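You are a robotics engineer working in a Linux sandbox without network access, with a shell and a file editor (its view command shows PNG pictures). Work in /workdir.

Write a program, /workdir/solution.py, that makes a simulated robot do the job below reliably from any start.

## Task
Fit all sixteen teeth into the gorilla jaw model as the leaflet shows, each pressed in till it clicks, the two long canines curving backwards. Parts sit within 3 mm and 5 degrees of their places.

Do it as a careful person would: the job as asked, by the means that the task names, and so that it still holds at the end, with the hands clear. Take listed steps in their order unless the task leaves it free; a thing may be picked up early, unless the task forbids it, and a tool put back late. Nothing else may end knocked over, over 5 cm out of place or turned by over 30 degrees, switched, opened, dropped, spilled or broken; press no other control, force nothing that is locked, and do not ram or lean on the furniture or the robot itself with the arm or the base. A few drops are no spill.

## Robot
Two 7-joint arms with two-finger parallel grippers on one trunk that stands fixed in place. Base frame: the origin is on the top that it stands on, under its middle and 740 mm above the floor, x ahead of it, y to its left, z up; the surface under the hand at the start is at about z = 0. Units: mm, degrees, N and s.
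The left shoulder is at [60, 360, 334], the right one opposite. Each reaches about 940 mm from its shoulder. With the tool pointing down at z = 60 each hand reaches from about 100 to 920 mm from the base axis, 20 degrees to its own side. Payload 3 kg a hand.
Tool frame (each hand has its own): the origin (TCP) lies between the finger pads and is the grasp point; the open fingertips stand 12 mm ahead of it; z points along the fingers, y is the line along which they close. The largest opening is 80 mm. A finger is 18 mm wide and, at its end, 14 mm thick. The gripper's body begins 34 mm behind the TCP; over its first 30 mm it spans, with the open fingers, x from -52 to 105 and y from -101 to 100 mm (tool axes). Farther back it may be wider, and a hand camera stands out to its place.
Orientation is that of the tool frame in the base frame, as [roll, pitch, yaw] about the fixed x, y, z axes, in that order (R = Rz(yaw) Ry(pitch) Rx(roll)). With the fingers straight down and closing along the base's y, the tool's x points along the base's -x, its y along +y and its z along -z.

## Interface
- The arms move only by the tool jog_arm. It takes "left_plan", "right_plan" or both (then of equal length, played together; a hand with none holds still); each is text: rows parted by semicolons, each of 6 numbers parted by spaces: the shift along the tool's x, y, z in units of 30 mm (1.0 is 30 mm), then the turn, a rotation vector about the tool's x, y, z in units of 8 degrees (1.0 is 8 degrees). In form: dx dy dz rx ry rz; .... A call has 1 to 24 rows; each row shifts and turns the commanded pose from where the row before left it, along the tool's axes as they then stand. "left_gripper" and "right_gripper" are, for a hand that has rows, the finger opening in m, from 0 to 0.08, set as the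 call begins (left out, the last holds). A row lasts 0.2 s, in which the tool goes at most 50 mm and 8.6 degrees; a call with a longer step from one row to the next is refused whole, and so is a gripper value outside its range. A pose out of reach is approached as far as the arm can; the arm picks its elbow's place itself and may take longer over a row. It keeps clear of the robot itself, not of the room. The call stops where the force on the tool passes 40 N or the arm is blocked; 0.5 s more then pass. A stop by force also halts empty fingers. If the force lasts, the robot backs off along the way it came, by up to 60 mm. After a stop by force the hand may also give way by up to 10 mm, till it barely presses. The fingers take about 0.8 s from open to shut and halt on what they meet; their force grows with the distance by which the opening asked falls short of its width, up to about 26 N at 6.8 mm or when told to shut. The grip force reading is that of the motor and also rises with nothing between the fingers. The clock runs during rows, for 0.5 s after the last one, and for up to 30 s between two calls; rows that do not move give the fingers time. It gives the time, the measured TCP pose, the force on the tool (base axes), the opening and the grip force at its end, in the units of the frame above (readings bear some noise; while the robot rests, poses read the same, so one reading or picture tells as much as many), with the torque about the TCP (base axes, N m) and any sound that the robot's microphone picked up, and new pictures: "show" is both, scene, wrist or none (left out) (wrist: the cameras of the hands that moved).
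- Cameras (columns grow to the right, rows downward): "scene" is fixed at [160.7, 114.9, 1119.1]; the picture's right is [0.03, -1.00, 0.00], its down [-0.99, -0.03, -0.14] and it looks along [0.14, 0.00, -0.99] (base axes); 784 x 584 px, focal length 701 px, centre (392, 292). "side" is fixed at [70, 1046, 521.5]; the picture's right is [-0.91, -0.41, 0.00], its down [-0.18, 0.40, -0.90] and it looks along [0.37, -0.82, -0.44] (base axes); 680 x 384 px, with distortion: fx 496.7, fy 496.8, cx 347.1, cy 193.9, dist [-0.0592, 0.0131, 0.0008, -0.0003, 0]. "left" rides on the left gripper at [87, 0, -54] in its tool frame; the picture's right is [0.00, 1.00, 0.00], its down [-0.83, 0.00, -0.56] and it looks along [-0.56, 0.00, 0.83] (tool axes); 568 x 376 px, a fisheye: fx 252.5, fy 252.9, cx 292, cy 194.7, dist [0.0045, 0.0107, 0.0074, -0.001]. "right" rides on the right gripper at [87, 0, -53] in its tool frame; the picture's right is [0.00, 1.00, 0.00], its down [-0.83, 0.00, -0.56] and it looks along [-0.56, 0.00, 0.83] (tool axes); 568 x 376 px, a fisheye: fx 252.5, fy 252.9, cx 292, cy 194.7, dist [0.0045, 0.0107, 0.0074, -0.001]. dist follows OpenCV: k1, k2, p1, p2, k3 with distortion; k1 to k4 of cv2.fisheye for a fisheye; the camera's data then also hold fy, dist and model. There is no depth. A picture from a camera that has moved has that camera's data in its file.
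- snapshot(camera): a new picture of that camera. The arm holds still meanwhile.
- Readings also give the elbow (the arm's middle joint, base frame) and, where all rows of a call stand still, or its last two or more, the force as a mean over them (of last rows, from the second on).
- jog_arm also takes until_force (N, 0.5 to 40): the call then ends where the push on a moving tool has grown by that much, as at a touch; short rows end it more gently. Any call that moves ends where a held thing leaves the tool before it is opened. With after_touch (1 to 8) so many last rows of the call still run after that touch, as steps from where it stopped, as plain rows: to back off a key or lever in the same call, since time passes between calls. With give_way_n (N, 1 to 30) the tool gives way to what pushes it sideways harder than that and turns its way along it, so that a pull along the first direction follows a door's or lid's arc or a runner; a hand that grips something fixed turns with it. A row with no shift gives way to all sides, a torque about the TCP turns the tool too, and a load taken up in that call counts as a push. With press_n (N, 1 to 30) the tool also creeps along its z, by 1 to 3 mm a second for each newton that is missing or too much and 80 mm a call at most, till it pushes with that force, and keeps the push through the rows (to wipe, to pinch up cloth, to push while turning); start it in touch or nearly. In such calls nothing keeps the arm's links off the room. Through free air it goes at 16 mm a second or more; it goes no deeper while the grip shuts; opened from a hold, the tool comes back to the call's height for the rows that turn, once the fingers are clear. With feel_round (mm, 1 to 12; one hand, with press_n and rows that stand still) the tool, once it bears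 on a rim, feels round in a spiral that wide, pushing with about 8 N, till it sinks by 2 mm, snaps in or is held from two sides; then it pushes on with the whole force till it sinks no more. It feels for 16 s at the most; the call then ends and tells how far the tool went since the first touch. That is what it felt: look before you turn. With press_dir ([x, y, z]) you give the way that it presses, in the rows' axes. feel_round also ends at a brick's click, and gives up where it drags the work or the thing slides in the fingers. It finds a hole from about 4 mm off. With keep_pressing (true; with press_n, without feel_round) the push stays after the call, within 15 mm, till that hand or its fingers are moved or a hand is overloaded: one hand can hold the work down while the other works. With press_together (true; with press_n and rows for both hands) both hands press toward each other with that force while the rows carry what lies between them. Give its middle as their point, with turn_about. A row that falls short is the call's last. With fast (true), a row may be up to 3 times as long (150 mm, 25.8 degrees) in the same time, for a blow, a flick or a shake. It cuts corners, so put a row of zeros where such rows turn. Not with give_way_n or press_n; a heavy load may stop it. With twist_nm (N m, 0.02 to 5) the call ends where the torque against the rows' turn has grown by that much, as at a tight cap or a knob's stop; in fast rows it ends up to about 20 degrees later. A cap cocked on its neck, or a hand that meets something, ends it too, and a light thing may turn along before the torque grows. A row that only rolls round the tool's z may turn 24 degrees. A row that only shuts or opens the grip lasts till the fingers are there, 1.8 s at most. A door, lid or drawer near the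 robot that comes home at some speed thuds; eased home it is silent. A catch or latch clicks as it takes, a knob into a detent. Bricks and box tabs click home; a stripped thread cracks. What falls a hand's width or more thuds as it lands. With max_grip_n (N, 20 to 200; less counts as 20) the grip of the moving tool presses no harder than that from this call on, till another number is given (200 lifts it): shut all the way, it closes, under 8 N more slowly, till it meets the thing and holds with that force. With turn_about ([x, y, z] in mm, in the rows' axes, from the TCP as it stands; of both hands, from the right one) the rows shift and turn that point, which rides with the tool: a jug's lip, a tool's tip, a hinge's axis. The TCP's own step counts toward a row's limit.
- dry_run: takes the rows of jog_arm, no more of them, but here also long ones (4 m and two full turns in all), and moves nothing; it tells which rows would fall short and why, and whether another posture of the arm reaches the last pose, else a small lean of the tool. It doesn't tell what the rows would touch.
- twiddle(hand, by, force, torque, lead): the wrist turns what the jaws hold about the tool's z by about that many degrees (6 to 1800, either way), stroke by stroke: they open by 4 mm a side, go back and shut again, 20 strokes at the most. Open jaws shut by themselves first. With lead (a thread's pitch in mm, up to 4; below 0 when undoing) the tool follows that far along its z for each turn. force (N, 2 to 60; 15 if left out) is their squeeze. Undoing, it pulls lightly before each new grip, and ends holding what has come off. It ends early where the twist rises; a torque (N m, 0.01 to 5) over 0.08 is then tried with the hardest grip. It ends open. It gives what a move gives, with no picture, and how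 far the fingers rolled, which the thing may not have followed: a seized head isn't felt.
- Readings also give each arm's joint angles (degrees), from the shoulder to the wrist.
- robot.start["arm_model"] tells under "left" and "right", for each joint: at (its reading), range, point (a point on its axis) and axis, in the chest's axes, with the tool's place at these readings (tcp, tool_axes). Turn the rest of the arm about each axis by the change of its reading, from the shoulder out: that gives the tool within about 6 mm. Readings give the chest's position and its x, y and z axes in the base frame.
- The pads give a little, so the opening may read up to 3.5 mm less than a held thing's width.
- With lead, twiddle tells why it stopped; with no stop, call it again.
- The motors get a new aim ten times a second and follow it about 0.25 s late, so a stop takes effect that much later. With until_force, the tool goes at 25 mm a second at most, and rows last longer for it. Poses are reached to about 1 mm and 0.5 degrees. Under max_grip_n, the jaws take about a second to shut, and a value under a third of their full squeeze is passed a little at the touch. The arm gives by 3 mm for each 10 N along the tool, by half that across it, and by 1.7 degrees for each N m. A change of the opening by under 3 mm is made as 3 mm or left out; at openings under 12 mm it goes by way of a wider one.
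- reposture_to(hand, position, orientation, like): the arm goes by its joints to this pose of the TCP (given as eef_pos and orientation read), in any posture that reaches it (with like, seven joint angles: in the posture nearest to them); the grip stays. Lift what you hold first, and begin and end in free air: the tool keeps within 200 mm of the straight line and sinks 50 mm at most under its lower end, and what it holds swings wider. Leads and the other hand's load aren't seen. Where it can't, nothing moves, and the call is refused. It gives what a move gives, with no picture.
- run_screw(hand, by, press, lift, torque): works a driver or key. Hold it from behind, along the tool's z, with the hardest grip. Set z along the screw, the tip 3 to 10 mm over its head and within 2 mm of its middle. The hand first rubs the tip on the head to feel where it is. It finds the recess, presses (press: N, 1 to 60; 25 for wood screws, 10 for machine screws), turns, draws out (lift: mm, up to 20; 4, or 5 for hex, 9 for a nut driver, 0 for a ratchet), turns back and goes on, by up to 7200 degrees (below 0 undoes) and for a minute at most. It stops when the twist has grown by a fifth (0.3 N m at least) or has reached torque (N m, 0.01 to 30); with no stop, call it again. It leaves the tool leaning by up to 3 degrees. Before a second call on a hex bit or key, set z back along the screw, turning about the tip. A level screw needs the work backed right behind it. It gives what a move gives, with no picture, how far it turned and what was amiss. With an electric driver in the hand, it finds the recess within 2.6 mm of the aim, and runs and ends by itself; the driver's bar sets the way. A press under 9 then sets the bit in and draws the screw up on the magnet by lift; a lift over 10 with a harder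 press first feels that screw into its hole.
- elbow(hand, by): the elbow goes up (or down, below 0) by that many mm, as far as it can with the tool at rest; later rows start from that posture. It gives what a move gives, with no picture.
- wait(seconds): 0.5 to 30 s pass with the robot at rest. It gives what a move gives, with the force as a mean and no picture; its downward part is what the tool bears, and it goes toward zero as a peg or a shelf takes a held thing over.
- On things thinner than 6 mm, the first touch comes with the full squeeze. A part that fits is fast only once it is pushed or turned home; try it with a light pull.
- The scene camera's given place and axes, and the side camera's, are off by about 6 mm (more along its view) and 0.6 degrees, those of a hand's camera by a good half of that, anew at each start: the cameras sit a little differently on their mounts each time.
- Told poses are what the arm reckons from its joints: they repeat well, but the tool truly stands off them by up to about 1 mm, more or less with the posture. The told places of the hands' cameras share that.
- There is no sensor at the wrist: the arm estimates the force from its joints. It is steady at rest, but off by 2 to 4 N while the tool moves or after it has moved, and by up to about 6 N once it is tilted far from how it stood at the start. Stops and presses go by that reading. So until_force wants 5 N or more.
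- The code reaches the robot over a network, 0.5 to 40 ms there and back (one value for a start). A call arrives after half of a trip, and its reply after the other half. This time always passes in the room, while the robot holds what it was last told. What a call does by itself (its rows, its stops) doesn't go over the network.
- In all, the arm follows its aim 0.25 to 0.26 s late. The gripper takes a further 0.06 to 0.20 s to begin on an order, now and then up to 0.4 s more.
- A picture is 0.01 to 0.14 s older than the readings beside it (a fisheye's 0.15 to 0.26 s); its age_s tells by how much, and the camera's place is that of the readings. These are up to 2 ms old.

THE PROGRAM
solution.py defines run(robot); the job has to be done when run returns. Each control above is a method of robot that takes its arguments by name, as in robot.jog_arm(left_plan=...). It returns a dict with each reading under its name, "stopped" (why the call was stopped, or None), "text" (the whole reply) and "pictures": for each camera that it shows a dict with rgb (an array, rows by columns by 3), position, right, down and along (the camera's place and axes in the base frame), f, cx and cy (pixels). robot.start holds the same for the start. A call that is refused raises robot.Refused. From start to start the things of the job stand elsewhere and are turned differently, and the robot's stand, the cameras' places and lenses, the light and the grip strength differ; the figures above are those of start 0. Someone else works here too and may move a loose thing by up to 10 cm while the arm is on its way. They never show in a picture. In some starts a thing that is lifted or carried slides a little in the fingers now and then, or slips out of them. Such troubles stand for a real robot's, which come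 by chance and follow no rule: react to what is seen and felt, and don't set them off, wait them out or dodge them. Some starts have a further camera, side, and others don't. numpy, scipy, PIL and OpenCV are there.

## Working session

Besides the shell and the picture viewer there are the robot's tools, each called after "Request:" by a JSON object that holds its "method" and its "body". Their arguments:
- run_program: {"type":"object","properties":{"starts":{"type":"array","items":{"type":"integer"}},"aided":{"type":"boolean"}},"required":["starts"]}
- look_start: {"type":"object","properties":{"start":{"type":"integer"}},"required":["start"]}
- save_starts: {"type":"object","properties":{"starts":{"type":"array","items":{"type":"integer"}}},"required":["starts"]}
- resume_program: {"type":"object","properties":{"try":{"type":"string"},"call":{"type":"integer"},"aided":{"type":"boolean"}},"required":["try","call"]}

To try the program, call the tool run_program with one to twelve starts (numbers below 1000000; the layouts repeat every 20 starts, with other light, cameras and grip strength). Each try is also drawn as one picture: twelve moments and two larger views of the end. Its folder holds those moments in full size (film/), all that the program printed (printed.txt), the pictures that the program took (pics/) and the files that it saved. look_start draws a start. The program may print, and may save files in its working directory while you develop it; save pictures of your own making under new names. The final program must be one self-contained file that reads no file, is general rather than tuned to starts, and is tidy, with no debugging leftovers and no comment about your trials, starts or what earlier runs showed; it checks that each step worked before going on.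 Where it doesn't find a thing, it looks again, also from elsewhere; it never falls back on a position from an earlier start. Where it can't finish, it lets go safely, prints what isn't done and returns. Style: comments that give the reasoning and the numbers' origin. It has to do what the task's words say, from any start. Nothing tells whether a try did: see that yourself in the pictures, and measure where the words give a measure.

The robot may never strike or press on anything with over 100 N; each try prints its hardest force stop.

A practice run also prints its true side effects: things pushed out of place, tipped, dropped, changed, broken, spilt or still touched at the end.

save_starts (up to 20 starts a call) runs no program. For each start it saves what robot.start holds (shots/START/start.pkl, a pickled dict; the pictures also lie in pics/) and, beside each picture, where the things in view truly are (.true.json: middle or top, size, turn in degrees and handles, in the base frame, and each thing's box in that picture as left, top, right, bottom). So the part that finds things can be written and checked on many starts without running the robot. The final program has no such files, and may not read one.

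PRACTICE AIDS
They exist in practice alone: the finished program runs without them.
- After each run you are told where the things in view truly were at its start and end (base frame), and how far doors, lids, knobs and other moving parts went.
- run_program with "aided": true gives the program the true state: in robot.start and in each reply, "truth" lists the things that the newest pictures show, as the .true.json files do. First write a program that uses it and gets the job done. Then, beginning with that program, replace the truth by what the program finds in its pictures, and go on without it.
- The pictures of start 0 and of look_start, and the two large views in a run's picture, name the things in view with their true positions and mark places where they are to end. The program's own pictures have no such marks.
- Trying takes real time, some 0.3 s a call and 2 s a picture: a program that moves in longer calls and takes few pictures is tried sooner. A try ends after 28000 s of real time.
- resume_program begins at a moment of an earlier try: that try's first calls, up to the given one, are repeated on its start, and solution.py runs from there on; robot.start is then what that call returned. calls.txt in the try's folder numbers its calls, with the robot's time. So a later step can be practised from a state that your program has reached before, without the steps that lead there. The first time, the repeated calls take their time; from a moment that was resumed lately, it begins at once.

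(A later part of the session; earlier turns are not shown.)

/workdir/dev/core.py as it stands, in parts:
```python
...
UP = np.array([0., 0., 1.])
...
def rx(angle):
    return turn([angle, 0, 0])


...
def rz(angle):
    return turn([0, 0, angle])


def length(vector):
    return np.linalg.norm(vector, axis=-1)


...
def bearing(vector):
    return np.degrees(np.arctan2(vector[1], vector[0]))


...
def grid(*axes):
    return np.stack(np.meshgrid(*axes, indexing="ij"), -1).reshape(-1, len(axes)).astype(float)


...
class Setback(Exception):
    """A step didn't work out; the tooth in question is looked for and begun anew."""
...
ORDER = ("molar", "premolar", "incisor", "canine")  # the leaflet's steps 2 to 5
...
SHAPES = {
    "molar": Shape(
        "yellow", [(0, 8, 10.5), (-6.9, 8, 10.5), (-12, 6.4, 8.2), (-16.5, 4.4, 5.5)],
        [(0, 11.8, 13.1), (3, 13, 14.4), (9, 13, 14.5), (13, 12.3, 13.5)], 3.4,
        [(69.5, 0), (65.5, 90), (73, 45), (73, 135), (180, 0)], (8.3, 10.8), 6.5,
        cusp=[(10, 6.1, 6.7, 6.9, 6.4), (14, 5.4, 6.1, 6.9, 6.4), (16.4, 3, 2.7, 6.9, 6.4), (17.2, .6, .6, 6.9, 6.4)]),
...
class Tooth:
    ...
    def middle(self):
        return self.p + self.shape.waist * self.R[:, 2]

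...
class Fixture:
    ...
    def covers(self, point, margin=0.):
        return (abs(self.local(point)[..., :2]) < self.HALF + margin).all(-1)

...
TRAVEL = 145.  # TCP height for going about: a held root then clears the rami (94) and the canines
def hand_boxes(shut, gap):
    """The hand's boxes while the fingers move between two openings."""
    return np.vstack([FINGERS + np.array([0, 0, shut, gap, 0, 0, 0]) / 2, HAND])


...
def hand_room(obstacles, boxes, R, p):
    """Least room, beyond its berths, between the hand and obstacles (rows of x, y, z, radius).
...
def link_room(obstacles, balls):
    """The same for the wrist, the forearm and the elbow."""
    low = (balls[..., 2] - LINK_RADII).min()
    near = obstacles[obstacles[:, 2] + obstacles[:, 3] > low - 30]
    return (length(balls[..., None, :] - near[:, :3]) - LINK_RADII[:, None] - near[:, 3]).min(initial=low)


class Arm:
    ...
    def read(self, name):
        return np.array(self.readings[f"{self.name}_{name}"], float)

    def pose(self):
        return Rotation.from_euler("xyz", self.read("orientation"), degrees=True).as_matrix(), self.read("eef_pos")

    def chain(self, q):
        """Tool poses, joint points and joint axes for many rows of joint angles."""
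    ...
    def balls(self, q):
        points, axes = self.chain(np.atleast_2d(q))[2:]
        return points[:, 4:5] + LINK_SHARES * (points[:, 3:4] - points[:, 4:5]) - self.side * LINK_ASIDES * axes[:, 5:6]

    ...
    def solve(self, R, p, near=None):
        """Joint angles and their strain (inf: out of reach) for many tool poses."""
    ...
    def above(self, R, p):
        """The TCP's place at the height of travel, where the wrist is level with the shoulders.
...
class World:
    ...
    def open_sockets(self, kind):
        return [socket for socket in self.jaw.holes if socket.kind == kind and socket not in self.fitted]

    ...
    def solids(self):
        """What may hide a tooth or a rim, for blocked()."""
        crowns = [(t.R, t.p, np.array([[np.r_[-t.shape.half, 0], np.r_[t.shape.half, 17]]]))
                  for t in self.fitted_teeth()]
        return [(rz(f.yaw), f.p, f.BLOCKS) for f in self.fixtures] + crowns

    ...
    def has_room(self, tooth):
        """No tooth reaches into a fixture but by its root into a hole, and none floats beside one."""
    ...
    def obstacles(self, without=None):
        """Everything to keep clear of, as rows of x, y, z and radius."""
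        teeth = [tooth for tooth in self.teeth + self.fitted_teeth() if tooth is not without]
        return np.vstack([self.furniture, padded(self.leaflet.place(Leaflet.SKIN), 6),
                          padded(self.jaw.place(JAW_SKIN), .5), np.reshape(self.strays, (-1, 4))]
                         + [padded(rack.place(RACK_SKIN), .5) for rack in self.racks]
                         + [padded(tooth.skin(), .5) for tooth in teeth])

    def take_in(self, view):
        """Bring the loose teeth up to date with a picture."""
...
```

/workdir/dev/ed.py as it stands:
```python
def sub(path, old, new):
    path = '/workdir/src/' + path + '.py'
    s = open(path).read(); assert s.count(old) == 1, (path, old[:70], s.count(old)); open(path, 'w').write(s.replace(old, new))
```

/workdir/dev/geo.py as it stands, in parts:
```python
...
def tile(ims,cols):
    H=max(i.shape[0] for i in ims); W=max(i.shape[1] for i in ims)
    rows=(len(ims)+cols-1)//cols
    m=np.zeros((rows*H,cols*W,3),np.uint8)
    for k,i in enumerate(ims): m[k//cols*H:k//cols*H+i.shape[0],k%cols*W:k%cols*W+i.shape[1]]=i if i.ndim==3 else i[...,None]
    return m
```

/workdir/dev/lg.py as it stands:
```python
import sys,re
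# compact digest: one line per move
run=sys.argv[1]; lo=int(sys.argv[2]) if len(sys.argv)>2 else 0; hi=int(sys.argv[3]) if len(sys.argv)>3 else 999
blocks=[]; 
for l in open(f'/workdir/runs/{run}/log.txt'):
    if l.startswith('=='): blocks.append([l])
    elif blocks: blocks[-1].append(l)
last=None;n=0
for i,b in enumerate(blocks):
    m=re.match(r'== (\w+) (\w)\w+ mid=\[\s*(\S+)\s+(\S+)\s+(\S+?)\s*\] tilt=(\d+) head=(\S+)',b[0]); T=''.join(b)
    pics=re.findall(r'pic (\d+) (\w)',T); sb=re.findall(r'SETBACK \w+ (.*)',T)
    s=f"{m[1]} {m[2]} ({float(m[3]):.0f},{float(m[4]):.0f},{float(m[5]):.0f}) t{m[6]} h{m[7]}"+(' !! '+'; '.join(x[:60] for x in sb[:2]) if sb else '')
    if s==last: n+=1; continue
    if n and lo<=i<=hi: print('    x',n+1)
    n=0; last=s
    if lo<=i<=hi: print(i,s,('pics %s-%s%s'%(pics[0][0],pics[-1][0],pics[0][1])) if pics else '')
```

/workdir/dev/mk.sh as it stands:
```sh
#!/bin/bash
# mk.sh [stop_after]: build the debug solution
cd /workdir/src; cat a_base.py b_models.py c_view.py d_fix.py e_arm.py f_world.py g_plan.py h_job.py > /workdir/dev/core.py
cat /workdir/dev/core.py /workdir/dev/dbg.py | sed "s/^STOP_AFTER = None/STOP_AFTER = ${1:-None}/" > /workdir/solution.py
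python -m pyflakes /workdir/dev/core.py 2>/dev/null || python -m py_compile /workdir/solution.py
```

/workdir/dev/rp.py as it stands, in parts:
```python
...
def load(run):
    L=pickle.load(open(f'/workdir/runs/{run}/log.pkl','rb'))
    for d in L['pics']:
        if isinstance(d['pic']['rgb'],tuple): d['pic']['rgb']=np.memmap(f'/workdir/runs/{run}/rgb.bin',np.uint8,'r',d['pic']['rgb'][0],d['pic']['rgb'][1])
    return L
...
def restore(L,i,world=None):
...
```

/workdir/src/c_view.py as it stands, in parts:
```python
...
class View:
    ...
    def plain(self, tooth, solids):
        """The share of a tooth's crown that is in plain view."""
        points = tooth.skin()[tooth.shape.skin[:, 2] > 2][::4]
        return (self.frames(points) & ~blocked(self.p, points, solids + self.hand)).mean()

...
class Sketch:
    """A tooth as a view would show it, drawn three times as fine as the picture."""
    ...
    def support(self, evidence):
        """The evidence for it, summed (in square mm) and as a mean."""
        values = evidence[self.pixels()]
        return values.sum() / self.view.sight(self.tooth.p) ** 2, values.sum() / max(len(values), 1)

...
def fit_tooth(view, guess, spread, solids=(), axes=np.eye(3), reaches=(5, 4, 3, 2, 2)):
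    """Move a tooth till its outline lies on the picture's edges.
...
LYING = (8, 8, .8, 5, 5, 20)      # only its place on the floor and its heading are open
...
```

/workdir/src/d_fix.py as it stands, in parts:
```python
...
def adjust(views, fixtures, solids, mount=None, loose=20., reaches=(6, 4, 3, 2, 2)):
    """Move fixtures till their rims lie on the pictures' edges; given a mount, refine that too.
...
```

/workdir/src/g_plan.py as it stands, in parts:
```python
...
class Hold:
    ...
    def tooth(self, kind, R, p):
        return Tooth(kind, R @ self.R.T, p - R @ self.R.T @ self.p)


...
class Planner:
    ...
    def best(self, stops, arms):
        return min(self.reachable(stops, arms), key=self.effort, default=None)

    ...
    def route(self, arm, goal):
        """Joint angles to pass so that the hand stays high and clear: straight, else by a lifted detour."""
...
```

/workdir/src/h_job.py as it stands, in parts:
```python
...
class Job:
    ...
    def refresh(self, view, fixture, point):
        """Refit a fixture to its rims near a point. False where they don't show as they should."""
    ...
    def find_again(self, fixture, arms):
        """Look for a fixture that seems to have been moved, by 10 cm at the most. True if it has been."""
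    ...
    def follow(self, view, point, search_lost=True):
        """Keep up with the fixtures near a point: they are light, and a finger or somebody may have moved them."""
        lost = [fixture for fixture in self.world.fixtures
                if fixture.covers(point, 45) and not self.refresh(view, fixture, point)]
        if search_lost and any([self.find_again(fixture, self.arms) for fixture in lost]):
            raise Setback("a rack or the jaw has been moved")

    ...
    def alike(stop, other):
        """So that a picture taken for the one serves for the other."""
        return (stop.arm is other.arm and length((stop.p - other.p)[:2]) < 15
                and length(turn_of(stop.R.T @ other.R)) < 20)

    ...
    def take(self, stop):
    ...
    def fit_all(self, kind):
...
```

View /workdir/v/o.png

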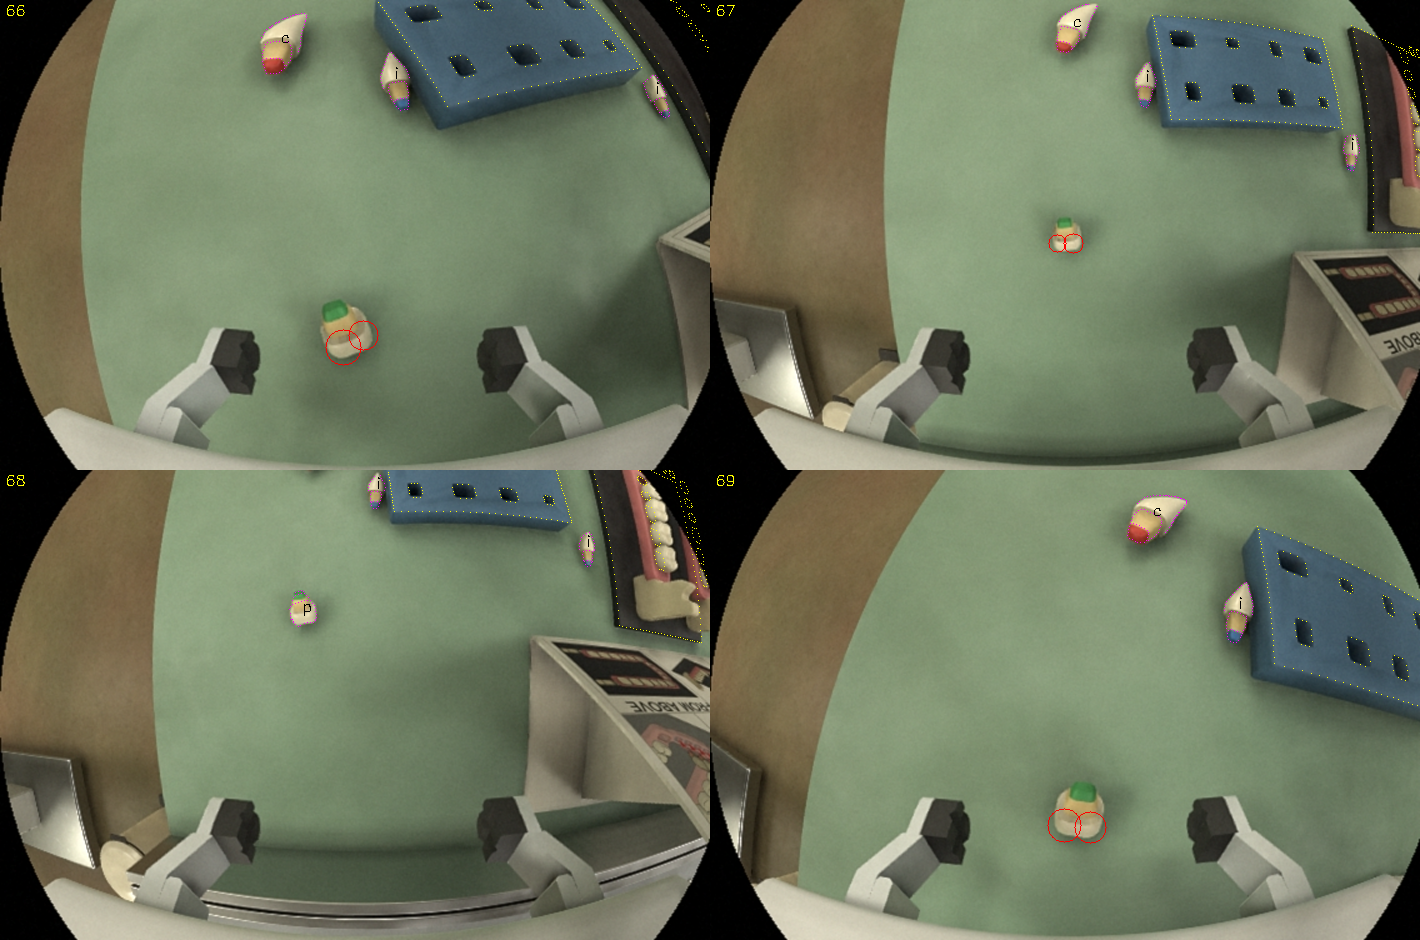

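```bash
cd /workdir && cat > dev/t24.py <<'EOF'
exec(open('/workdir/dev/rp.py').read().split("if __name__")[0])
from scipy.spatial import ConvexHull
# stable rest poses of each model, by uniform density
for kind,sh in SHAPES.items():
    hs=[ConvexHull(sh.vertices[a:b]) for a,b in zip(sh.starts,sh.starts[1:]) if np.ptp(sh.vertices[a:b,2])>0]
    G=grid(np.arange(-16,16,.7),np.arange(-16,16,.7),np.arange(-22,44,.7))
    ins=np.any([((G@h.equations[:,:3].T+h.equations[:,3])<0).all(1) for h in hs],0); c=G[ins].mean(0)
    print(kind,'com',c)
    T=np.arange(0,181,1.); Ro=np.arange(0,360,2.)
    H=np.array([[ -((sh.vertices-c)@(rx(t)@rz(r))[2]).min() for r in Ro] for t in T])
    mn=ndimage.minimum_filter(H,size=(9,9),mode=('nearest','wrap'))
    for i,j in np.argwhere(H==mn):
        if Ro[j]>(90 if kind!='canine' else 360) or (T[i] in (0,180) and j): continue
        # barrier
        for b in np.arange(0,4,.05):
            lab,_=ndimage.label(np.tile(H,(1,3))<=H[i,j]+b+1e-9); m=lab==lab[i,j+len(Ro)]
            if np.tile(H,(1,3))[m].min()<H[i,j]-.02: break
        print('   tilt',T[i],'roll',Ro[j],'h %.2f'%H[i,j],'barrier %.2f'%b)
L=load('031_start33')
for i in (66,67,69):
    job,arm,v=restore(L,i); sh=SHAPES['premolar']; res=[]
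    for tilt,roll,hd in itertools.product(range(100,171,10),(0,90),range(-60,61,20)):
        R=rz(hd+90)@rx(tilt)@rz(roll); p=np.array([520,-459,0])-sh.waist*R[:,2]*(1,1,0)-(sh.vertices@R[2]).min()*UP
        t,met=fit_tooth(v,Tooth('premolar',R,p),LYING); tot,mean=Sketch(v,t).support(v.evidence)
        res.append((tot*met,met,mean,tilt,roll,t.tilt,bearing(t.R[:,2]),t.middle))
    for r in sorted(res,key=lambda r:-r[0])[:3]: print(i,np.round(r[:7],2),r[7])
EOF
python dev/t24.py; python dev/rp.py 031_start33 61,62,63,64,65 3 1.0
```

```text
molar com [ 0. -0.  3.]
   tilt 0.0 roll 0.0 h 19.55 barrier 0.50
   tilt 66.0 roll 90.0 h 12.02 barrier 3.95
   tilt 69.0 roll 0.0 h 13.45 barrier 1.15
   tilt 135.0 roll 90.0 h 16.09 barrier 0.05
   tilt 180.0 roll 0.0 h 14.15 barrier 2.20
premolar com [0.  0.  4.1]
   tilt 0.0 roll 0.0 h 20.87 barrier 0.20
   tilt 70.0 roll 90.0 h 11.08 barrier 1.20
   tilt 79.0 roll 0.0 h 10.14 barrier 2.20
   tilt 88.0 roll 0.0 h 10.16 barrier 2.15
   tilt 88.0 roll 90.0 h 11.44 barrier 0.05
   tilt 131.0 roll 58.0 h 15.00 barrier 0.05
   tilt 141.0 roll 0.0 h 12.95 barrier 0.05
incisor com [ 0.  -0.   5.5]
   tilt 0.0 roll 0.0 h 22.39 barrier 0.15
   tilt 86.0 roll 90.0 h 7.67 barrier 1.60
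   tilt 91.0 roll 0.0 h 8.43 barrier 0.85
   tilt 115.0 roll 0.0 h 9.03 barrier 0.05
   tilt 180.0 roll 0.0 h 16.91 barrier 0.05
canine com [0.  0.9 8.8]
   tilt 0.0 roll 0.0 h 29.61 barrier 0.25
   tilt 91.0 roll 180.0 h 12.04 barrier 1.25
   tilt 93.0 roll 0.0 h 13.68 barrier 0.10
   tilt 93.0 roll 34.0 h 14.36 barrier 0.10
   tilt 93.0 roll 90.0 h 11.79 barrier 3.95
   tilt 93.0 roll 270.0 h 11.79 barrier 3.95
   tilt 93.0 roll 326.0 h 14.36 barrier 0.10
   tilt 102.0 roll 90.0 h 11.86 barrier 0.05
   tilt 102.0 roll 270.0 h 11.86 barrier 0.05
   tilt 108.0 roll 0.0 h 13.55 barrier 0.75
   tilt 108.0 roll 34.0 h 14.19 barrier 0.10
   tilt 108.0 roll 326.0 h 14.19 barrier 0.10
66 [583.5   1.    1.1 140.    0.  142.2   4.3] [ 521.6 -458.2   10.8]
66 [581.1   1.    1.1 150.    0.  142.9   4.3] [ 521.5 -458.2   11.3]
66 [577.6   1.    1.1 140.    0.  142.    4.4] [ 521.6 -458.2   10.8]
67 [567.9   1.    1.1 140.    0.  141.9   6.1] [ 521.3 -458.7   11. ]
67 [546.4   0.9   1.1 130.    0.  140.4   7.2] [ 521.5 -458.6   11.2]
67 [527.8   0.9   1.1 130.    0.  140.3   6.2] [ 521.5 -458.7   11.2]
69 [560.    1.    1.1 140.    0.  142.1   4.5] [ 521.9 -458.2   10.9]
69 [558.9   1.    1.1 140.    0.  142.    4.5] [ 521.9 -458.2   11. ]
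69 [554.9   1.    1.1 140.    0.  142.1   4.4] [ 521.9 -458.2   11. ]
```

View /workdir/v/o.png

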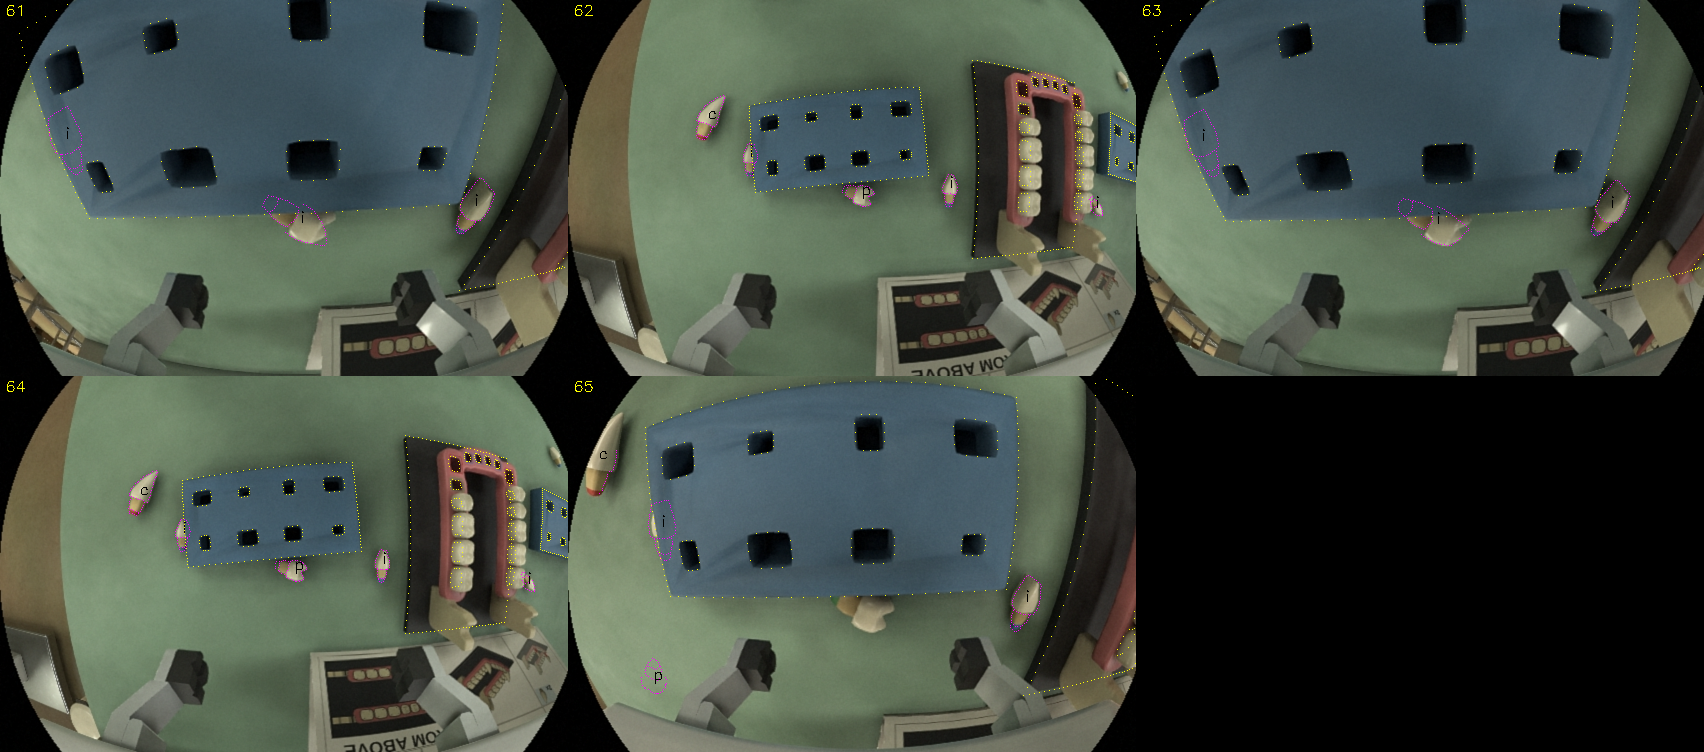

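```bash
cd /workdir && python dev/lg.py 031_start46 | head -12; grep -n "" runs/031_start46/log.txt | sed -n '/== stand_up/,$p' | sed -n 1,110p | cut -c1-330; python dev/rp.py 031_start46 25,26,27,28 2 1.25
```

```text
0 drag c (492,-30,12) t97 h30 !! a rack or the jaw has been moved pics 18-19l
1 shift c (492,-30,12) t97 h30 pics 20-20r
2 stand_up m (318,312,14) t65 h-141 pics 21-22r
3 fit m (436,-194,34) t0 h0 pics 23-24l
4 stand_up m (532,-149,13) t66 h-123 !! the left arm didn't get to its aim; the left arm finds no clear way pics 25-27l
5 stand_up m (487,-199,13) t79 h-16 pics 28-29r
6 fit m (375,-99,35) t0 h0 pics 30-31l
7 stand_up m (530,-148,14) t66 h-123 pics 32-33l
8 fit m (434,-192,34) t0 h0 pics 34-35r
9 stand_up m (421,496,15) t69 h-46 pics 36-37l
10 fit m (435,-194,35) t0 h0 pics 38-39r
11 shift m (301,408,15) t70 h131 pics 40-40l
54:== stand_up molar mid=[317.5 312.2  13.5] tilt=65 head=-141 floor=0.0 trust=0.85 fail=1 t=146 cpu=35 MB=304
55:   [91] pic 21 right
56:  refresh Rack True [ 1.7 -1.4 -0.4] -0.27
57:  took molar mid=[318.8 311.2  13.5] tilt=65 head=-141 floor=0.0 trust=1.59 fail=1 right p=[316.4 309.3  16.7] lean=35 slack=5.5 w=29.0 cost=4.6 drop=0.0 gap 27.6 
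58:   [100] pic 22 right
59:  in hand: shift [ 0.1  0.3 -0.3] turn [-1.2 -0.3 -0.3] support 0.98 
60:  refresh Rack True [-0.5 -1.4 -0.7] -0.34
61:  bring right p=[ 437.2 -193.5   45.1] lean=29 slack=4.0 w=29.0 cost=3.3 drop=7.2 hole=(-25,-26)
62:   [101] jog_arm right p=[ 437.3 -193.    80.6] F=[-1.3  0.  -1.6] gap=27.6 heard=None stop=None
63:   [102] jog_arm right p=[ 437.7 -193.2   45.4] F=[ 0.3 -1.3  0. ] gap=27.6 heard=None stop=None
64:   [103] jog_arm right p=[ 436.9 -194.    45.4] F=[ 0.  -0.4 -1.1] gap=37.5 heard=None stop=None
65:== fit molar mid=[ 435.9 -193.8   34. ] tilt=0 head=0 floor=0.0 trust=0.50 fail=2 t=183 cpu=39 MB=304
66:   [110] pic 23 left
67:  refresh Rack True [ 0.7  0.7 -0. ] 0.35
68:  took molar mid=[ 436.5 -193.    34.2] tilt=1 head=87 floor=0.0 trust=1.68 fail=2 left p=[ 436.5 -192.8   42.7] lean=1 slack=5.5 w=26.0 cost=1.5 drop=0.0 gap 24.3 
69:   [118] pic 24 left
70:  in hand: shift [-0.4  0.3 -0.2] turn [-0.1  1.   0.2] support 0.69 
71:  refresh Jaw True [ 1.4 -0.3  0.3] -0.05
72:  bring left p=[377.3  43.1  66.6] lean=1 slack=3.5 w=26.0 cost=0.9 drop=0.0 hole=(50,52)
73:   [119] jog_arm left p=[377.5  43.2 107.9] F=[-1.5  1.   1.4] gap=24.6 heard=None stop=None
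74:   [120] jog_arm left p=[377.4  43.5  70. ] F=[-0.7 -0.3  2.1] gap=24.6 heard=None stop=None
75:   [121] jog_arm left p=[377.4  43.5  67.7] F=[-0.4  0.4  2.2] gap=24.6 heard=None stop=None
76:   [122] jog_arm left p=[377.6  43.2  67.6] F=[-1.3  1.2  7.7] gap=24.6 heard=None stop=None
77:   [123] jog_arm left p=[377.4  42.7  67.7] F=[-3.1  2.6 13.2] gap=24.6 heard=None stop=None
78:   [124] jog_arm left p=[377.4  42.6  67.6] F=[-4.7  4.8 18.8] gap=24.6 heard=None stop=None
79:   [125] jog_arm left p=[377.4  42.6  67.6] F=[-6.1  6.2 24. ] gap=24.6 heard=None stop=None
80:   [126] jog_arm left p=[377.1  43.1  66.4] F=[-7.2  7.3 27.7] gap=24.6 heard=snap stop=None
81:   [127] jog_arm left p=[377.1  43.1  66.4] F=[-0.5  0.3  6. ] gap=24.6 heard=None stop=None
82:   [128] jog_arm left p=[377.1  43.1  66.4] F=[ 0.2 -0.2  2.6] gap=33.3 heard=None stop=None
83:== stand_up molar mid=[ 532.1 -149.2   13.3] tilt=66 head=-123 floor=0.0 trust=1.28 fail=1 t=224 cpu=44 MB=304
84:   [133] pic 25 left
85:  took molar mid=[ 532.2 -148.6   13.9] tilt=65 head=-123 floor=0.0 trust=1.64 fail=1 left p=[ 530.5 -151.1   16.4] lean=25 slack=5.5 w=29.0 cost=5.6 drop=0.0 gap 27.6 
86:   [142] pic 26 left
87:  in hand: shift [-0.2  0.3  0. ] turn [-0.4  0.7  0.4] support 0.97 
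88:  refresh Rack False [0. 0. 0.] 0.00
89:   [147] pic 27 left
90:  refresh Rack True [-2.1  1.3  1. ] 0.23
91:  bring left p=[374.8 278.7  45.9] lean=41 slack=4.0 w=29.0 cost=4.6 drop=7.2 hole=(-75,26)
92:   [148] jog_arm left p=[385.4 292.3 266.7] F=[ 0.9 -0.4  1.1] gap=27.6 heard=None stop=None
93:   [149] jog_arm left p=[374.5 278.2 266.5] F=[ 0.9 -0.3  0.6] gap=27.6 heard=None stop=None
94:   [150] jog_arm left p=[374.6 279.2 230.9] F=[-1.1 -0.8  1.8] gap=27.6 heard=None stop=None
95:   [151] jog_arm left p=[374.3 279.7 245.1] F=[ 2.  -1.3  0.6] gap=27.6 heard=None stop=None
96:  SHORT 151 left aim [374.8 278.7  60.1] is [374.3 279.7 245.1] turn [ 0.   0.2 -0.6] q [-87.2 -97.5  74.8 129.4  49.  132.5 118.2] | time_s: 268.4 left_eef_pos: [374.3, 279.7, 245.1] left_orientation: [-179.8, 40.9, -6.3] left_contact_force: [2.0, -1.3, 0.6] left_moment: [0.03, 0.13, -0.16] left_finger_gap: 27.6 left_gripper
97:!! SETBACK advance the left arm didn't get to its aim
98:PRINT Beginning anew: the left arm didn't get to its aim.
99:!! SETBACK let_go the left arm finds no clear way
100:PRINT Beginning anew: the left arm finds no clear way.
101:!! SETBACK let_go the left arm finds no clear way
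102:PRINT Beginning anew: the left arm finds no clear way.
103:!! SETBACK let_go the left arm finds no clear way
104:PRINT Beginning anew: the left arm finds no clear way.
105:!! SETBACK let_go the left arm finds no clear way
106:PRINT Beginning anew: the left arm finds no clear way.
107:!! SETBACK let_go the left arm finds no clear way
108:PRINT Beginning anew: the left arm finds no clear way.
109:!! SETBACK let_go the left arm finds no clear way
110:PRINT Beginning anew: the left arm finds no clear way.
111:!! SETBACK let_go the left arm finds no clear way
112:PRINT Beginning anew: the left arm finds no clear way.
113:!! SETBACK let_go the left arm finds no clear way
114:PRINT Beginning anew: the left arm finds no clear way.
115:!! SETBACK let_go the left arm finds no clear way
116:PRINT Beginning anew: the left arm finds no clear way.
117:!! SETBACK let_go the left arm finds no clear way
118:PRINT Beginning anew: the left arm finds no clear way.
119:!! SETBACK let_go the left arm finds no clear way
120:PRINT Beginning anew: the left arm finds no clear way.
121:!! SETBACK let_go the left arm finds no clear way
122:PRINT Beginning anew: the left arm finds no clear way.
123:!! SETBACK let_go the left arm finds no clear way
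124:PRINT Beginning anew: the left arm finds no clear way.
125:!! SETBACK let_go the left arm finds no clear way
126:PRINT Beginning anew: the left arm finds no clear way.
127:!! SETBACK let_go the left arm finds no clear way
128:PRINT Beginning anew: the left arm finds no clear way.
129:!! SETBACK let_go the left arm finds no clear way
130:PRINT Beginning anew: the left arm finds no clear way.
131:!! SETBACK let_go the left arm finds no clear way
132:PRINT Beginning anew: the left arm finds no clear way.
133:!! SETBACK let_go the left arm finds no clear way
134:PRINT Beginning anew: the left arm finds no clear way.
135:!! SETBACK let_go the left arm finds no clear way
136:PRINT Beginning anew: the left arm finds no clear way.
137:!! SETBACK let_go the left arm finds no clear way
138:PRINT Beginning anew: the left arm finds no clear way.
139:!! SETBACK let_go the left arm finds no clear way
140:PRINT Beginning anew: the left arm finds no clear way.
141:!! SETBACK let_go the left arm finds no clear way
142:PRINT Beginning anew: the left arm finds no clear way.
143:!! SETBACK let_go the left arm finds no clear way
144:PRINT Beginning anew: the left arm finds no clear way.
145:!! SETBACK let_go the left arm finds no clear way
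146:PRINT Beginning anew: the left arm finds no clear way.
147:!! SETBACK let_go the left arm finds no clear way
148:PRINT Beginning anew: the left arm finds no clear way.
149:!! SETBACK let_go the left arm finds no clear way
150:PRINT Beginning anew: the left arm finds no clear way.
151:!! SETBACK let_go the left arm finds no clear way
152:PRINT Beginning anew: the left arm finds no clear way.
153:!! SETBACK let_go the left arm finds no clear way
154:PRINT Beginning anew: the left arm finds no clear way.
155:!! SETBACK let_go the left arm finds no clear way
156:PRINT Beginning anew: the left arm finds no clear way.
157:!! SETBACK let_go the left arm finds no clear way
158:PRINT Beginning anew: the left arm finds no clear way.
159:!! SETBACK let_go the left arm finds no clear way
160:PRINT Beginning anew: the left arm finds no clear way.
161:!! SETBACK let_go the left arm finds no clear way
162:PRINT Beginning anew: the left arm finds no clear way.
163:!! SETBACK let_go the left arm finds no clear way
```

View /workdir/v/o.png

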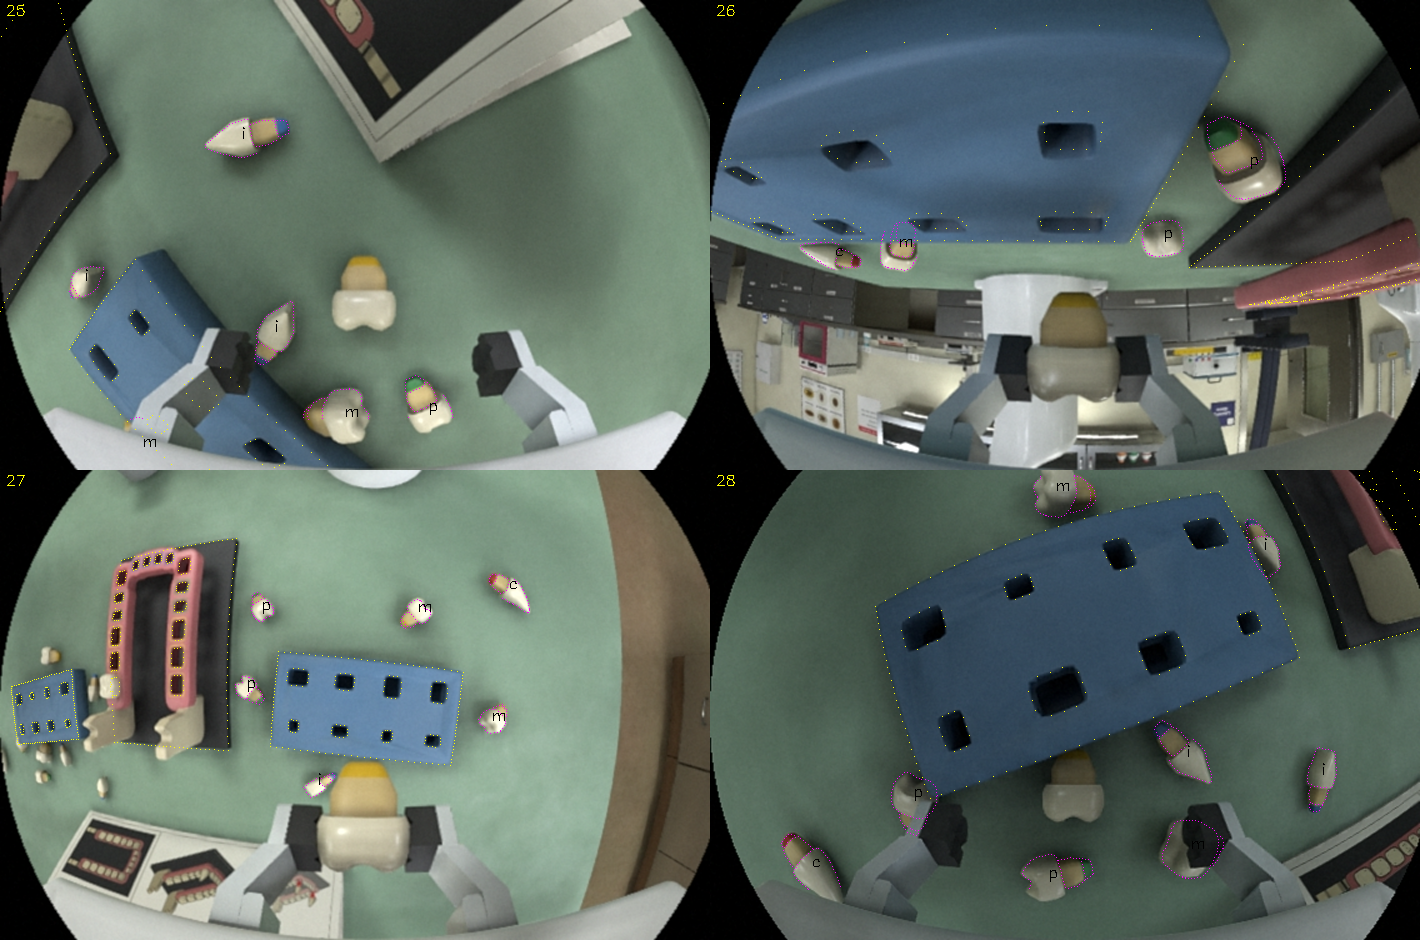

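```bash
cd /workdir && cat dev/ed.py; cat > dev/t25.py <<'EOF'
exec(open('/workdir/dev/rp.py').read().split("if __name__")[0])
L=load('031_start46')
job,arm,v=restore(L,27); w=job.world; P=job.planner
q0=np.array([-87.2,-97.5,74.8,129.4,49.,132.5,118.2]); print('low',arm.low,'high',arm.high)
print('look q',arm.read('joint angles'))
job0,arm0,_=restore(L,25); goal=arm0.read('joint angles'); print('goal',goal)
ob=w.obstacles(); ob=np.vstack([ob[ob[:,2]+ob[:,3]>45][::2],P.parked[arm]]); boxes=hand_boxes(0,80)
def rooms(q):
    R,p=arm.chain(q)[:2]
    return np.array([(hand_room(ob,boxes,*pose),link_room(ob,b),pose[1][2]-TRAVEL+30) for *pose,b in zip(R,p,arm.balls(q))])
way=np.linspace(q0,goal,12); print(np.c_[rooms(way),arm.chain(way)[1]])
R,p=arm.chain(q0[None])[:2]; q=q0[None]
for i in range(3): q,s=arm.solve(R,p,q); print(q,s)
print(arm.solve(R,p))
EOF
python dev/t25.py
```

```text
def sub(path, old, new):
    path = '/workdir/src/' + path + '.py'
    s = open(path).read(); assert s.count(old) == 1, (path, old[:70], s.count(old)); open(path, 'w').write(s.replace(old, new))
low [-164.  -99. -164.    6. -164.  -10. -209.] high [164.  99. 164. 174. 164. 179. 119.]
look q [ -2.9  -7.7   4.2 135.1   0.9  81.7   0.6]
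goal [ 54.9  50.8  -3.2  81.2 -24.3  59.3 -55.8]
[[  20.    15.1  130.1  373.4  279.6  245.1]
 [  20.   -43.8  206.3  373.7  208.6  321.3]
 [  20.   -46.8  285.6  364.4  163.4  400.6]
 [  20.     7.6  357.3  361.4  144.2  472.3]
 [  20.    78.7  409.9  377.2  142.1  524.9]
 [  20.   145.6  433.3  416.   142.   548.3]
 [  20.   199.1  421.   471.2  128.7  536. ]
 [  20.   235.6  371.6  528.1   93.8  486.6]
 [  20.   250.1  289.7  570.3   38.1  404.7]
 [  20.   242.4  184.6  585.7  -29.2  299.6]
 [  19.8  212.7   68.   570.9  -95.6  183. ]
 [  20.   164.1  -49.1  530.  -151.2   65.9]]
[[-85.9 -93.2  76.  130.   48.  129.5 121. ]] [inf]
[[-85.9 -93.2  76.  130.   48.  129.4 121. ]] [inf]
[[-85.9 -93.2  76.  130.   48.  129.4 121. ]] [inf]
(array([[  14.4,   -5.4,   -2.2,  137.7,    3.5,   88.5, -175.5]]), array([0.2]))
```

```bash
cd /workdir && cat > /tmp/e1.py <<'EOF'
import sys; sys.path.insert(0,'/workdir/dev')
from ed import sub
sub('g_plan', '''        for size in np.r_[0, np.linspace(.3, 1.6, 120)]:
            # Leaning the shoulder back and folding the elbow draws the hand up and in.
            aside = size * (self.chance.normal(size=7) * (8, 6, 8, 8, 8, 12, 0) + (0, -14, 0, 8, 0, 0, 0))
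            way = [start, goal] if size == 0 else [start, *np.clip([start + aside, goal + aside],
                                                                   arm.low + 6, arm.high - 6), goal]
''', '''        for attempt, size in enumerate(np.r_[0, np.linspace(.3, 1.6, 120), np.linspace(.3, 1.6, 120)]):
            # Leaning the shoulder back and folding the elbow draws the hand up and in.
            aside = size * (self.chance.normal(size=7) * (8, 6, 8, 8, 8, 12, 0) + (0, -14, 0, 8, 0, 0, 0))
            # Out of a twisted posture, some joints have to turn before the others.
            ahead = (attempt > 120) * self.chance.uniform(size=7) * (goal - start)
            way = [start, goal] if size == 0 else [start, *np.clip([start + ahead + aside, goal + aside],
                                                                   arm.low + 6, arm.high - 6), goal]
''')
EOF
python /tmp/e1.py; bash dev/mk.sh; cat > dev/t26.py <<'EOF'
exec(open('/workdir/dev/rp.py').read().split("if __name__")[0])
L=load('031_start46')
job,arm,v=restore(L,27); w=job.world; P=job.planner
job0,arm0,_=restore(L,25); R,p=arm0.pose(); goal=arm.solve(R[None],arm.above(R,p)[None])[0][0]
ob=w.obstacles(); ob=np.vstack([ob[ob[:,2]+ob[:,3]>45][::2],P.parked[arm]]); boxes=hand_boxes(0,80)
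rng=np.random.default_rng(1); Q=rng.uniform(arm.low+2,arm.high-2,(200000,7)); R,p=arm.chain(Q)[:2]
ok=(p[:,0]>250)&(p[:,0]<600)&(abs(p[:,1]-200)<400)&(p[:,2]>145)&(p[:,2]<300)&(R[:,2,2]<-.6)
Q=[q for q,r,x in zip(Q[ok],R[ok],p[ok]) if link_room(ob,arm.balls(q))>0 and hand_room(ob,boxes,r,x)>0][:30]
Q=[np.array([-87.2,-97.5,74.8,129.4,49.,132.5,118.2])]*5+Q
for q in Q:
    arm.readings['left_joint angles']=q; out=[]
    for g in (goal,arm.rest.q):
        t=time.time()
        try: r=len(P.route(arm,g))
        except Setback: r='FAIL'
        out.append(f'{r} {time.time()-t:.1f}s')
    print(q,out)
EOF
python dev/t26.py
```

```text
[-87.2 -97.5  74.8 129.4  49.  132.5 118.2] ['3 0.9s', '3 0.3s']
[-87.2 -97.5  74.8 129.4  49.  132.5 118.2] ['3 1.0s', '3 0.2s']
[-87.2 -97.5  74.8 129.4  49.  132.5 118.2] ['3 0.7s', '3 0.3s']
[-87.2 -97.5  74.8 129.4  49.  132.5 118.2] ['3 0.9s', '3 0.4s']
[-87.2 -97.5  74.8 129.4  49.  132.5 118.2] ['3 0.8s', '3 0.3s']
[ 89.4 -49.7 -66.6 165.  -44.7  45.5  26.3] ['1 0.0s', '1 0.0s']
[  81.1   39.9 -102.   143.6   97.5   53.6  -96.7] ['3 0.1s', '1 0.0s']
[-107.3  -10.8  147.6  112.1    2.3   79.    89.5] ['1 0.0s', '1 0.0s']
[ -85.4  -78.9   77.2  134.5   87.9  106.  -198.5] ['3 0.8s', '3 0.2s']
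[-53.9 -21.5  92.7 156.6  49.9   2.2 -56.8] ['1 0.0s', '1 0.0s']
[-94.6 -77.7  94.8  82.   35.5 100.1  39.5] ['3 0.4s', '1 0.0s']
[ -20.9  -13.2   36.1  156.2 -109.3    8.5  -69.1] ['1 0.0s', '1 0.0s']
[-114.3   37.5   97.1  148.4  -58.8   12.    84.2] ['3 0.6s', '3 0.0s']
[ -4.2 -13.4  79.9 140.4  53.8   7.   64. ] ['1 0.0s', '1 0.0s']
[ -45.   -24.7   93.5  149.3 -129.    15.8   18.6] ['1 0.0s', '1 0.0s']
[-28.2 -92.8  95.2 159.  115.2  44.7  62.7] ['3 0.1s', '1 0.0s']
[-23.   -8.5  69.6 137.4   2.5  45.  106.9] ['1 0.0s', '1 0.0s']
[  88.6  -83.5  -84.4  121.5  -29.8   92.4 -108.5] ['1 0.0s', '1 0.0s']
[ -95.4  -12.6   88.4  147.   122.8   23.  -105.8] ['3 0.0s', '1 0.0s']
[ 87.8  -4.9 -70.7 151.2  50.6  49.2  68.4] ['1 0.0s', '1 0.0s']
[ -62.2   87.4   91.1  158.4  -95.    45.6 -202.5] ['3 1.5s', '3 1.6s']
[ 67.4 -19.5 -18.6 158.7  79.2  21.5 -21.6] ['1 0.0s', '1 0.0s']
[116.7 -18.8 -85.1 136.5 161.1  -4.2   3.3] ['1 0.0s', '1 0.0s']
[-74.3   8.5 114.8 153.1  68.7   0.8  55.2] ['1 0.0s', '1 0.0s']
[-73.6  35.2 125.8 159.  -95.5  40.1 -60.6] ['3 0.0s', '3 0.0s']
[ 63.2 -42.6 -63.  157.4 -19.7  22.9  72.8] ['1 0.0s', '1 0.0s']
[ 68.8 -16.8 -48.9 161.1 -91.9  55.2  50.7] ['1 0.0s', '1 0.0s']
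[-103.8   15.4  154.   153.4  -42.4   43.2   21. ] ['1 0.0s', '1 0.0s']
[-122.2   24.6  101.2  150.8 -123.5    1.5  112.8] ['3 0.6s', '1 0.0s']
[-91.5 -71.   66.  157.6  77.   59.9 -90.6] ['1 0.0s', '1 0.0s']
[-154.4   43.1  126.5  165.9 -119.6   22.3  -60. ] ['3 0.7s', '3 0.2s']
[-30.1  21.5  52.3 122.1 -35.3  57.2 -69.4] ['3 0.0s', '1 0.0s']
[ 79.3  55.1 -98.3 134.8  80.1  81.3 -34.9] ['3 0.3s', '3 0.0s']
[ 145.9   53.7 -133.7  170.4   77.1   63.3    7.2] ['3 0.2s', '3 0.8s']
[ -87.    38.    65.7  134.3 -127.4   26.7   25.3] ['3 0.7s', '3 0.0s']
```

```bash
cd /workdir && cat > /tmp/e2.py <<'EOF'
import sys; sys.path.insert(0,'/workdir/dev')
from ed import sub
sub('b_models', '[(78, 0), (80, 90)], (7.8, 5.8)', '[(78, 0), (80, 90), (142, 0)], (7.8, 5.8)')
sub('b_models', '[(96, 90), (96, 270), (105, 0)]', '[(96, 90), (96, 270), (105, 0), (91, 180)]')
sub('h_job', '''        before = fixture.yaw, fixture.p
        (seen, met), = adjust([view], [(fixture, holes)], self.world.solids, loose=2., reaches=(5, 4, 3, 2))[1]
        if seen < 8 or met < .55 * seen:
            fixture.yaw, fixture.p = before
        return seen < 8 or met >= .55 * seen
''', '''        before = fixture.yaw, fixture.p
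        for reaches in ((5, 4, 3, 2), (12, 8, 5, 4, 3, 2)):  # from very near, 3 mm make over 10 pixels
            (seen, met), = adjust([view], [(fixture, holes)], self.world.solids, loose=2., reaches=reaches)[1]
            if seen >= 8 and met >= .55 * seen:
                return True
            fixture.yaw, fixture.p = before
            if seen < 8:  # too little of it is in view to tell
                return True
        return False
''')
sub('h_job', '''        """Keep up with the fixtures near a point: they are light, and a finger or somebody may have moved them."""
        lost = [fixture for fixture in self.world.fixtures
                if fixture.covers(point, 45) and not self.refresh(view, fixture, point)]
        if search_lost and any([self.find_again(fixture, self.arms) for fixture in lost]):
            raise Setback("a rack or the jaw has been moved")
''', '''        """Keep up with the fixtures near a point: they are light, and a finger or somebody may have moved them.

        True if a hand has gone off to look for one.
        """
        lost = [fixture for fixture in self.world.fixtures
                if fixture.covers(point, 45) and not self.refresh(view, fixture, point) and search_lost]
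        if any([self.find_again(fixture, self.arms) for fixture in lost]):
            raise Setback("a rack or the jaw has been moved")
        return bool(lost)
''')
sub('h_job', '''            self.follow(view, tooth.p, search_lost=look == 0)
''', '''            away = self.follow(view, tooth.p, search_lost=look == 0)
''')
sub('h_job', '''            if self.alike(stop, before):
                stop.arm.grip''', '''            if self.alike(stop, before) and not away:
                stop.arm.grip''')
sub('h_job', '''        stop = self.planner.best(list(targets(take.hold)), [arm])
        for _ in range(4):''', '''        stop, sought = self.planner.best(list(targets(take.hold)), [arm]), []
        for _ in range(5):''')
sub('h_job', '''            if not self.refresh(view, stop.fixture, stop.tooth.p):
                self.find_again(stop.fixture, [arm])
            before, stop = stop, self.planner.best(list(targets(hold)), [arm])
            if stop and self.alike(stop, before):
''', '''            away = not self.refresh(view, stop.fixture, stop.tooth.p) and stop.fixture not in sought
            if away:
                sought.append(stop.fixture)
                self.find_again(stop.fixture, [arm])
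            before, stop = stop, self.planner.best(list(targets(hold)), [arm])
            if stop and self.alike(stop, before) and not away:
''')
sub('h_job', '''        for kind in ORDER:
            self.fit_all(kind)
''', '''        for kind in 2 * ORDER:  # what had to be left out may be within reach once the other teeth are out of its way
            if self.world.open_sockets(kind):
                self.fit_all(kind)
''')
EOF
python /tmp/e2.py; bash dev/mk.sh; cat > dev/t27.py <<'EOF'
exec(open('/workdir/dev/rp.py').read().split("if __name__")[0])
L=load('031_start46')
job,arm,v=restore(L,26); w=job.world; r=w.racks[0]; b=r.p.copy()
print(job.refresh(v,r,np.array([374.8,278.7,28])), r.p-b)
L=load('031_start33')
for i in (61,63):
    job,arm,v=restore(L,i); w=job.world
    f0=fit_tooth
    def ft(view,guess,spread,*a,**k):
        t,met=f0(view,guess,spread,*a,**k); tot,mean=Sketch(view,t).support(view.evidence)
        if length(t.middle[:2]-(432,-250))<20: print(i,t.kind,'known' if guess in w.teeth else '',t.middle,'tilt %.0f met %.2f tot %.0f mean %.2f score %.0f plain %.2f'%(t.tilt,met,tot,mean,tot*met,view.plain(t,w.solids())),w.has_room(t))
        return t,met
    fit_tooth=ft
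    for t in w.teeth:
        if length(t.middle[:2]-(432,-250))<20: t.trust=0
    w.take_in(v); fit_tooth=f0
EOF
python dev/t27.py; ls runs/*/rgb.bin | wc -l; df -h /workdir | tail -1
```

```text
True [-2.1  1.4  1. ]
61 premolar known [ 431.6 -249.9   10. ] tilt 79 met 1.00 tot 183 mean 0.28 score 183 plain 0.66 True
61 incisor  [ 435.  -255.4    8.5] tilt 98 met 0.39 tot 167 mean 0.36 score 65 plain 0.83 True
61 premolar  [ 429.9 -251.1   11.6] tilt 83 met 0.64 tot 154 mean 0.24 score 99 plain 0.63 True
61 premolar  [ 431.1 -250.    10.5] tilt 80 met 1.00 tot 179 mean 0.27 score 179 plain 0.66 True
61 incisor  [ 436.9 -253.1    7.7] tilt 86 met 0.68 tot 189 mean 0.37 score 129 plain 0.83 True
61 molar  [ 425.2 -250.5   15.9] tilt 73 met 0.55 tot 94 mean 0.13 score 52 plain 0.62 False
63 premolar known [ 431.5 -250.1   10.5] tilt 80 met 1.00 tot 168 mean 0.25 score 168 plain 0.66 True
63 incisor  [ 435.9 -253.6    8.8] tilt 91 met 0.62 tot 189 mean 0.38 score 117 plain 0.83 True
63 premolar  [ 431.4 -250.1   10.6] tilt 80 met 1.00 tot 167 mean 0.25 score 167 plain 0.66 True
63 incisor  [ 437.2 -253.4    7.7] tilt 87 met 0.59 tot 178 mean 0.35 score 105 plain 0.83 True
63 premolar  [ 430.1 -251.7   11.6] tilt 81 met 0.50 tot 142 mean 0.22 score 71 plain 0.60 True
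63 premolar  [ 431.9 -249.5   10.5] tilt 73 met 0.44 tot 163 mean 0.30 score 72 plain 0.43 True
30
/dev/vda        252G  7.9G   74G  10% /
```

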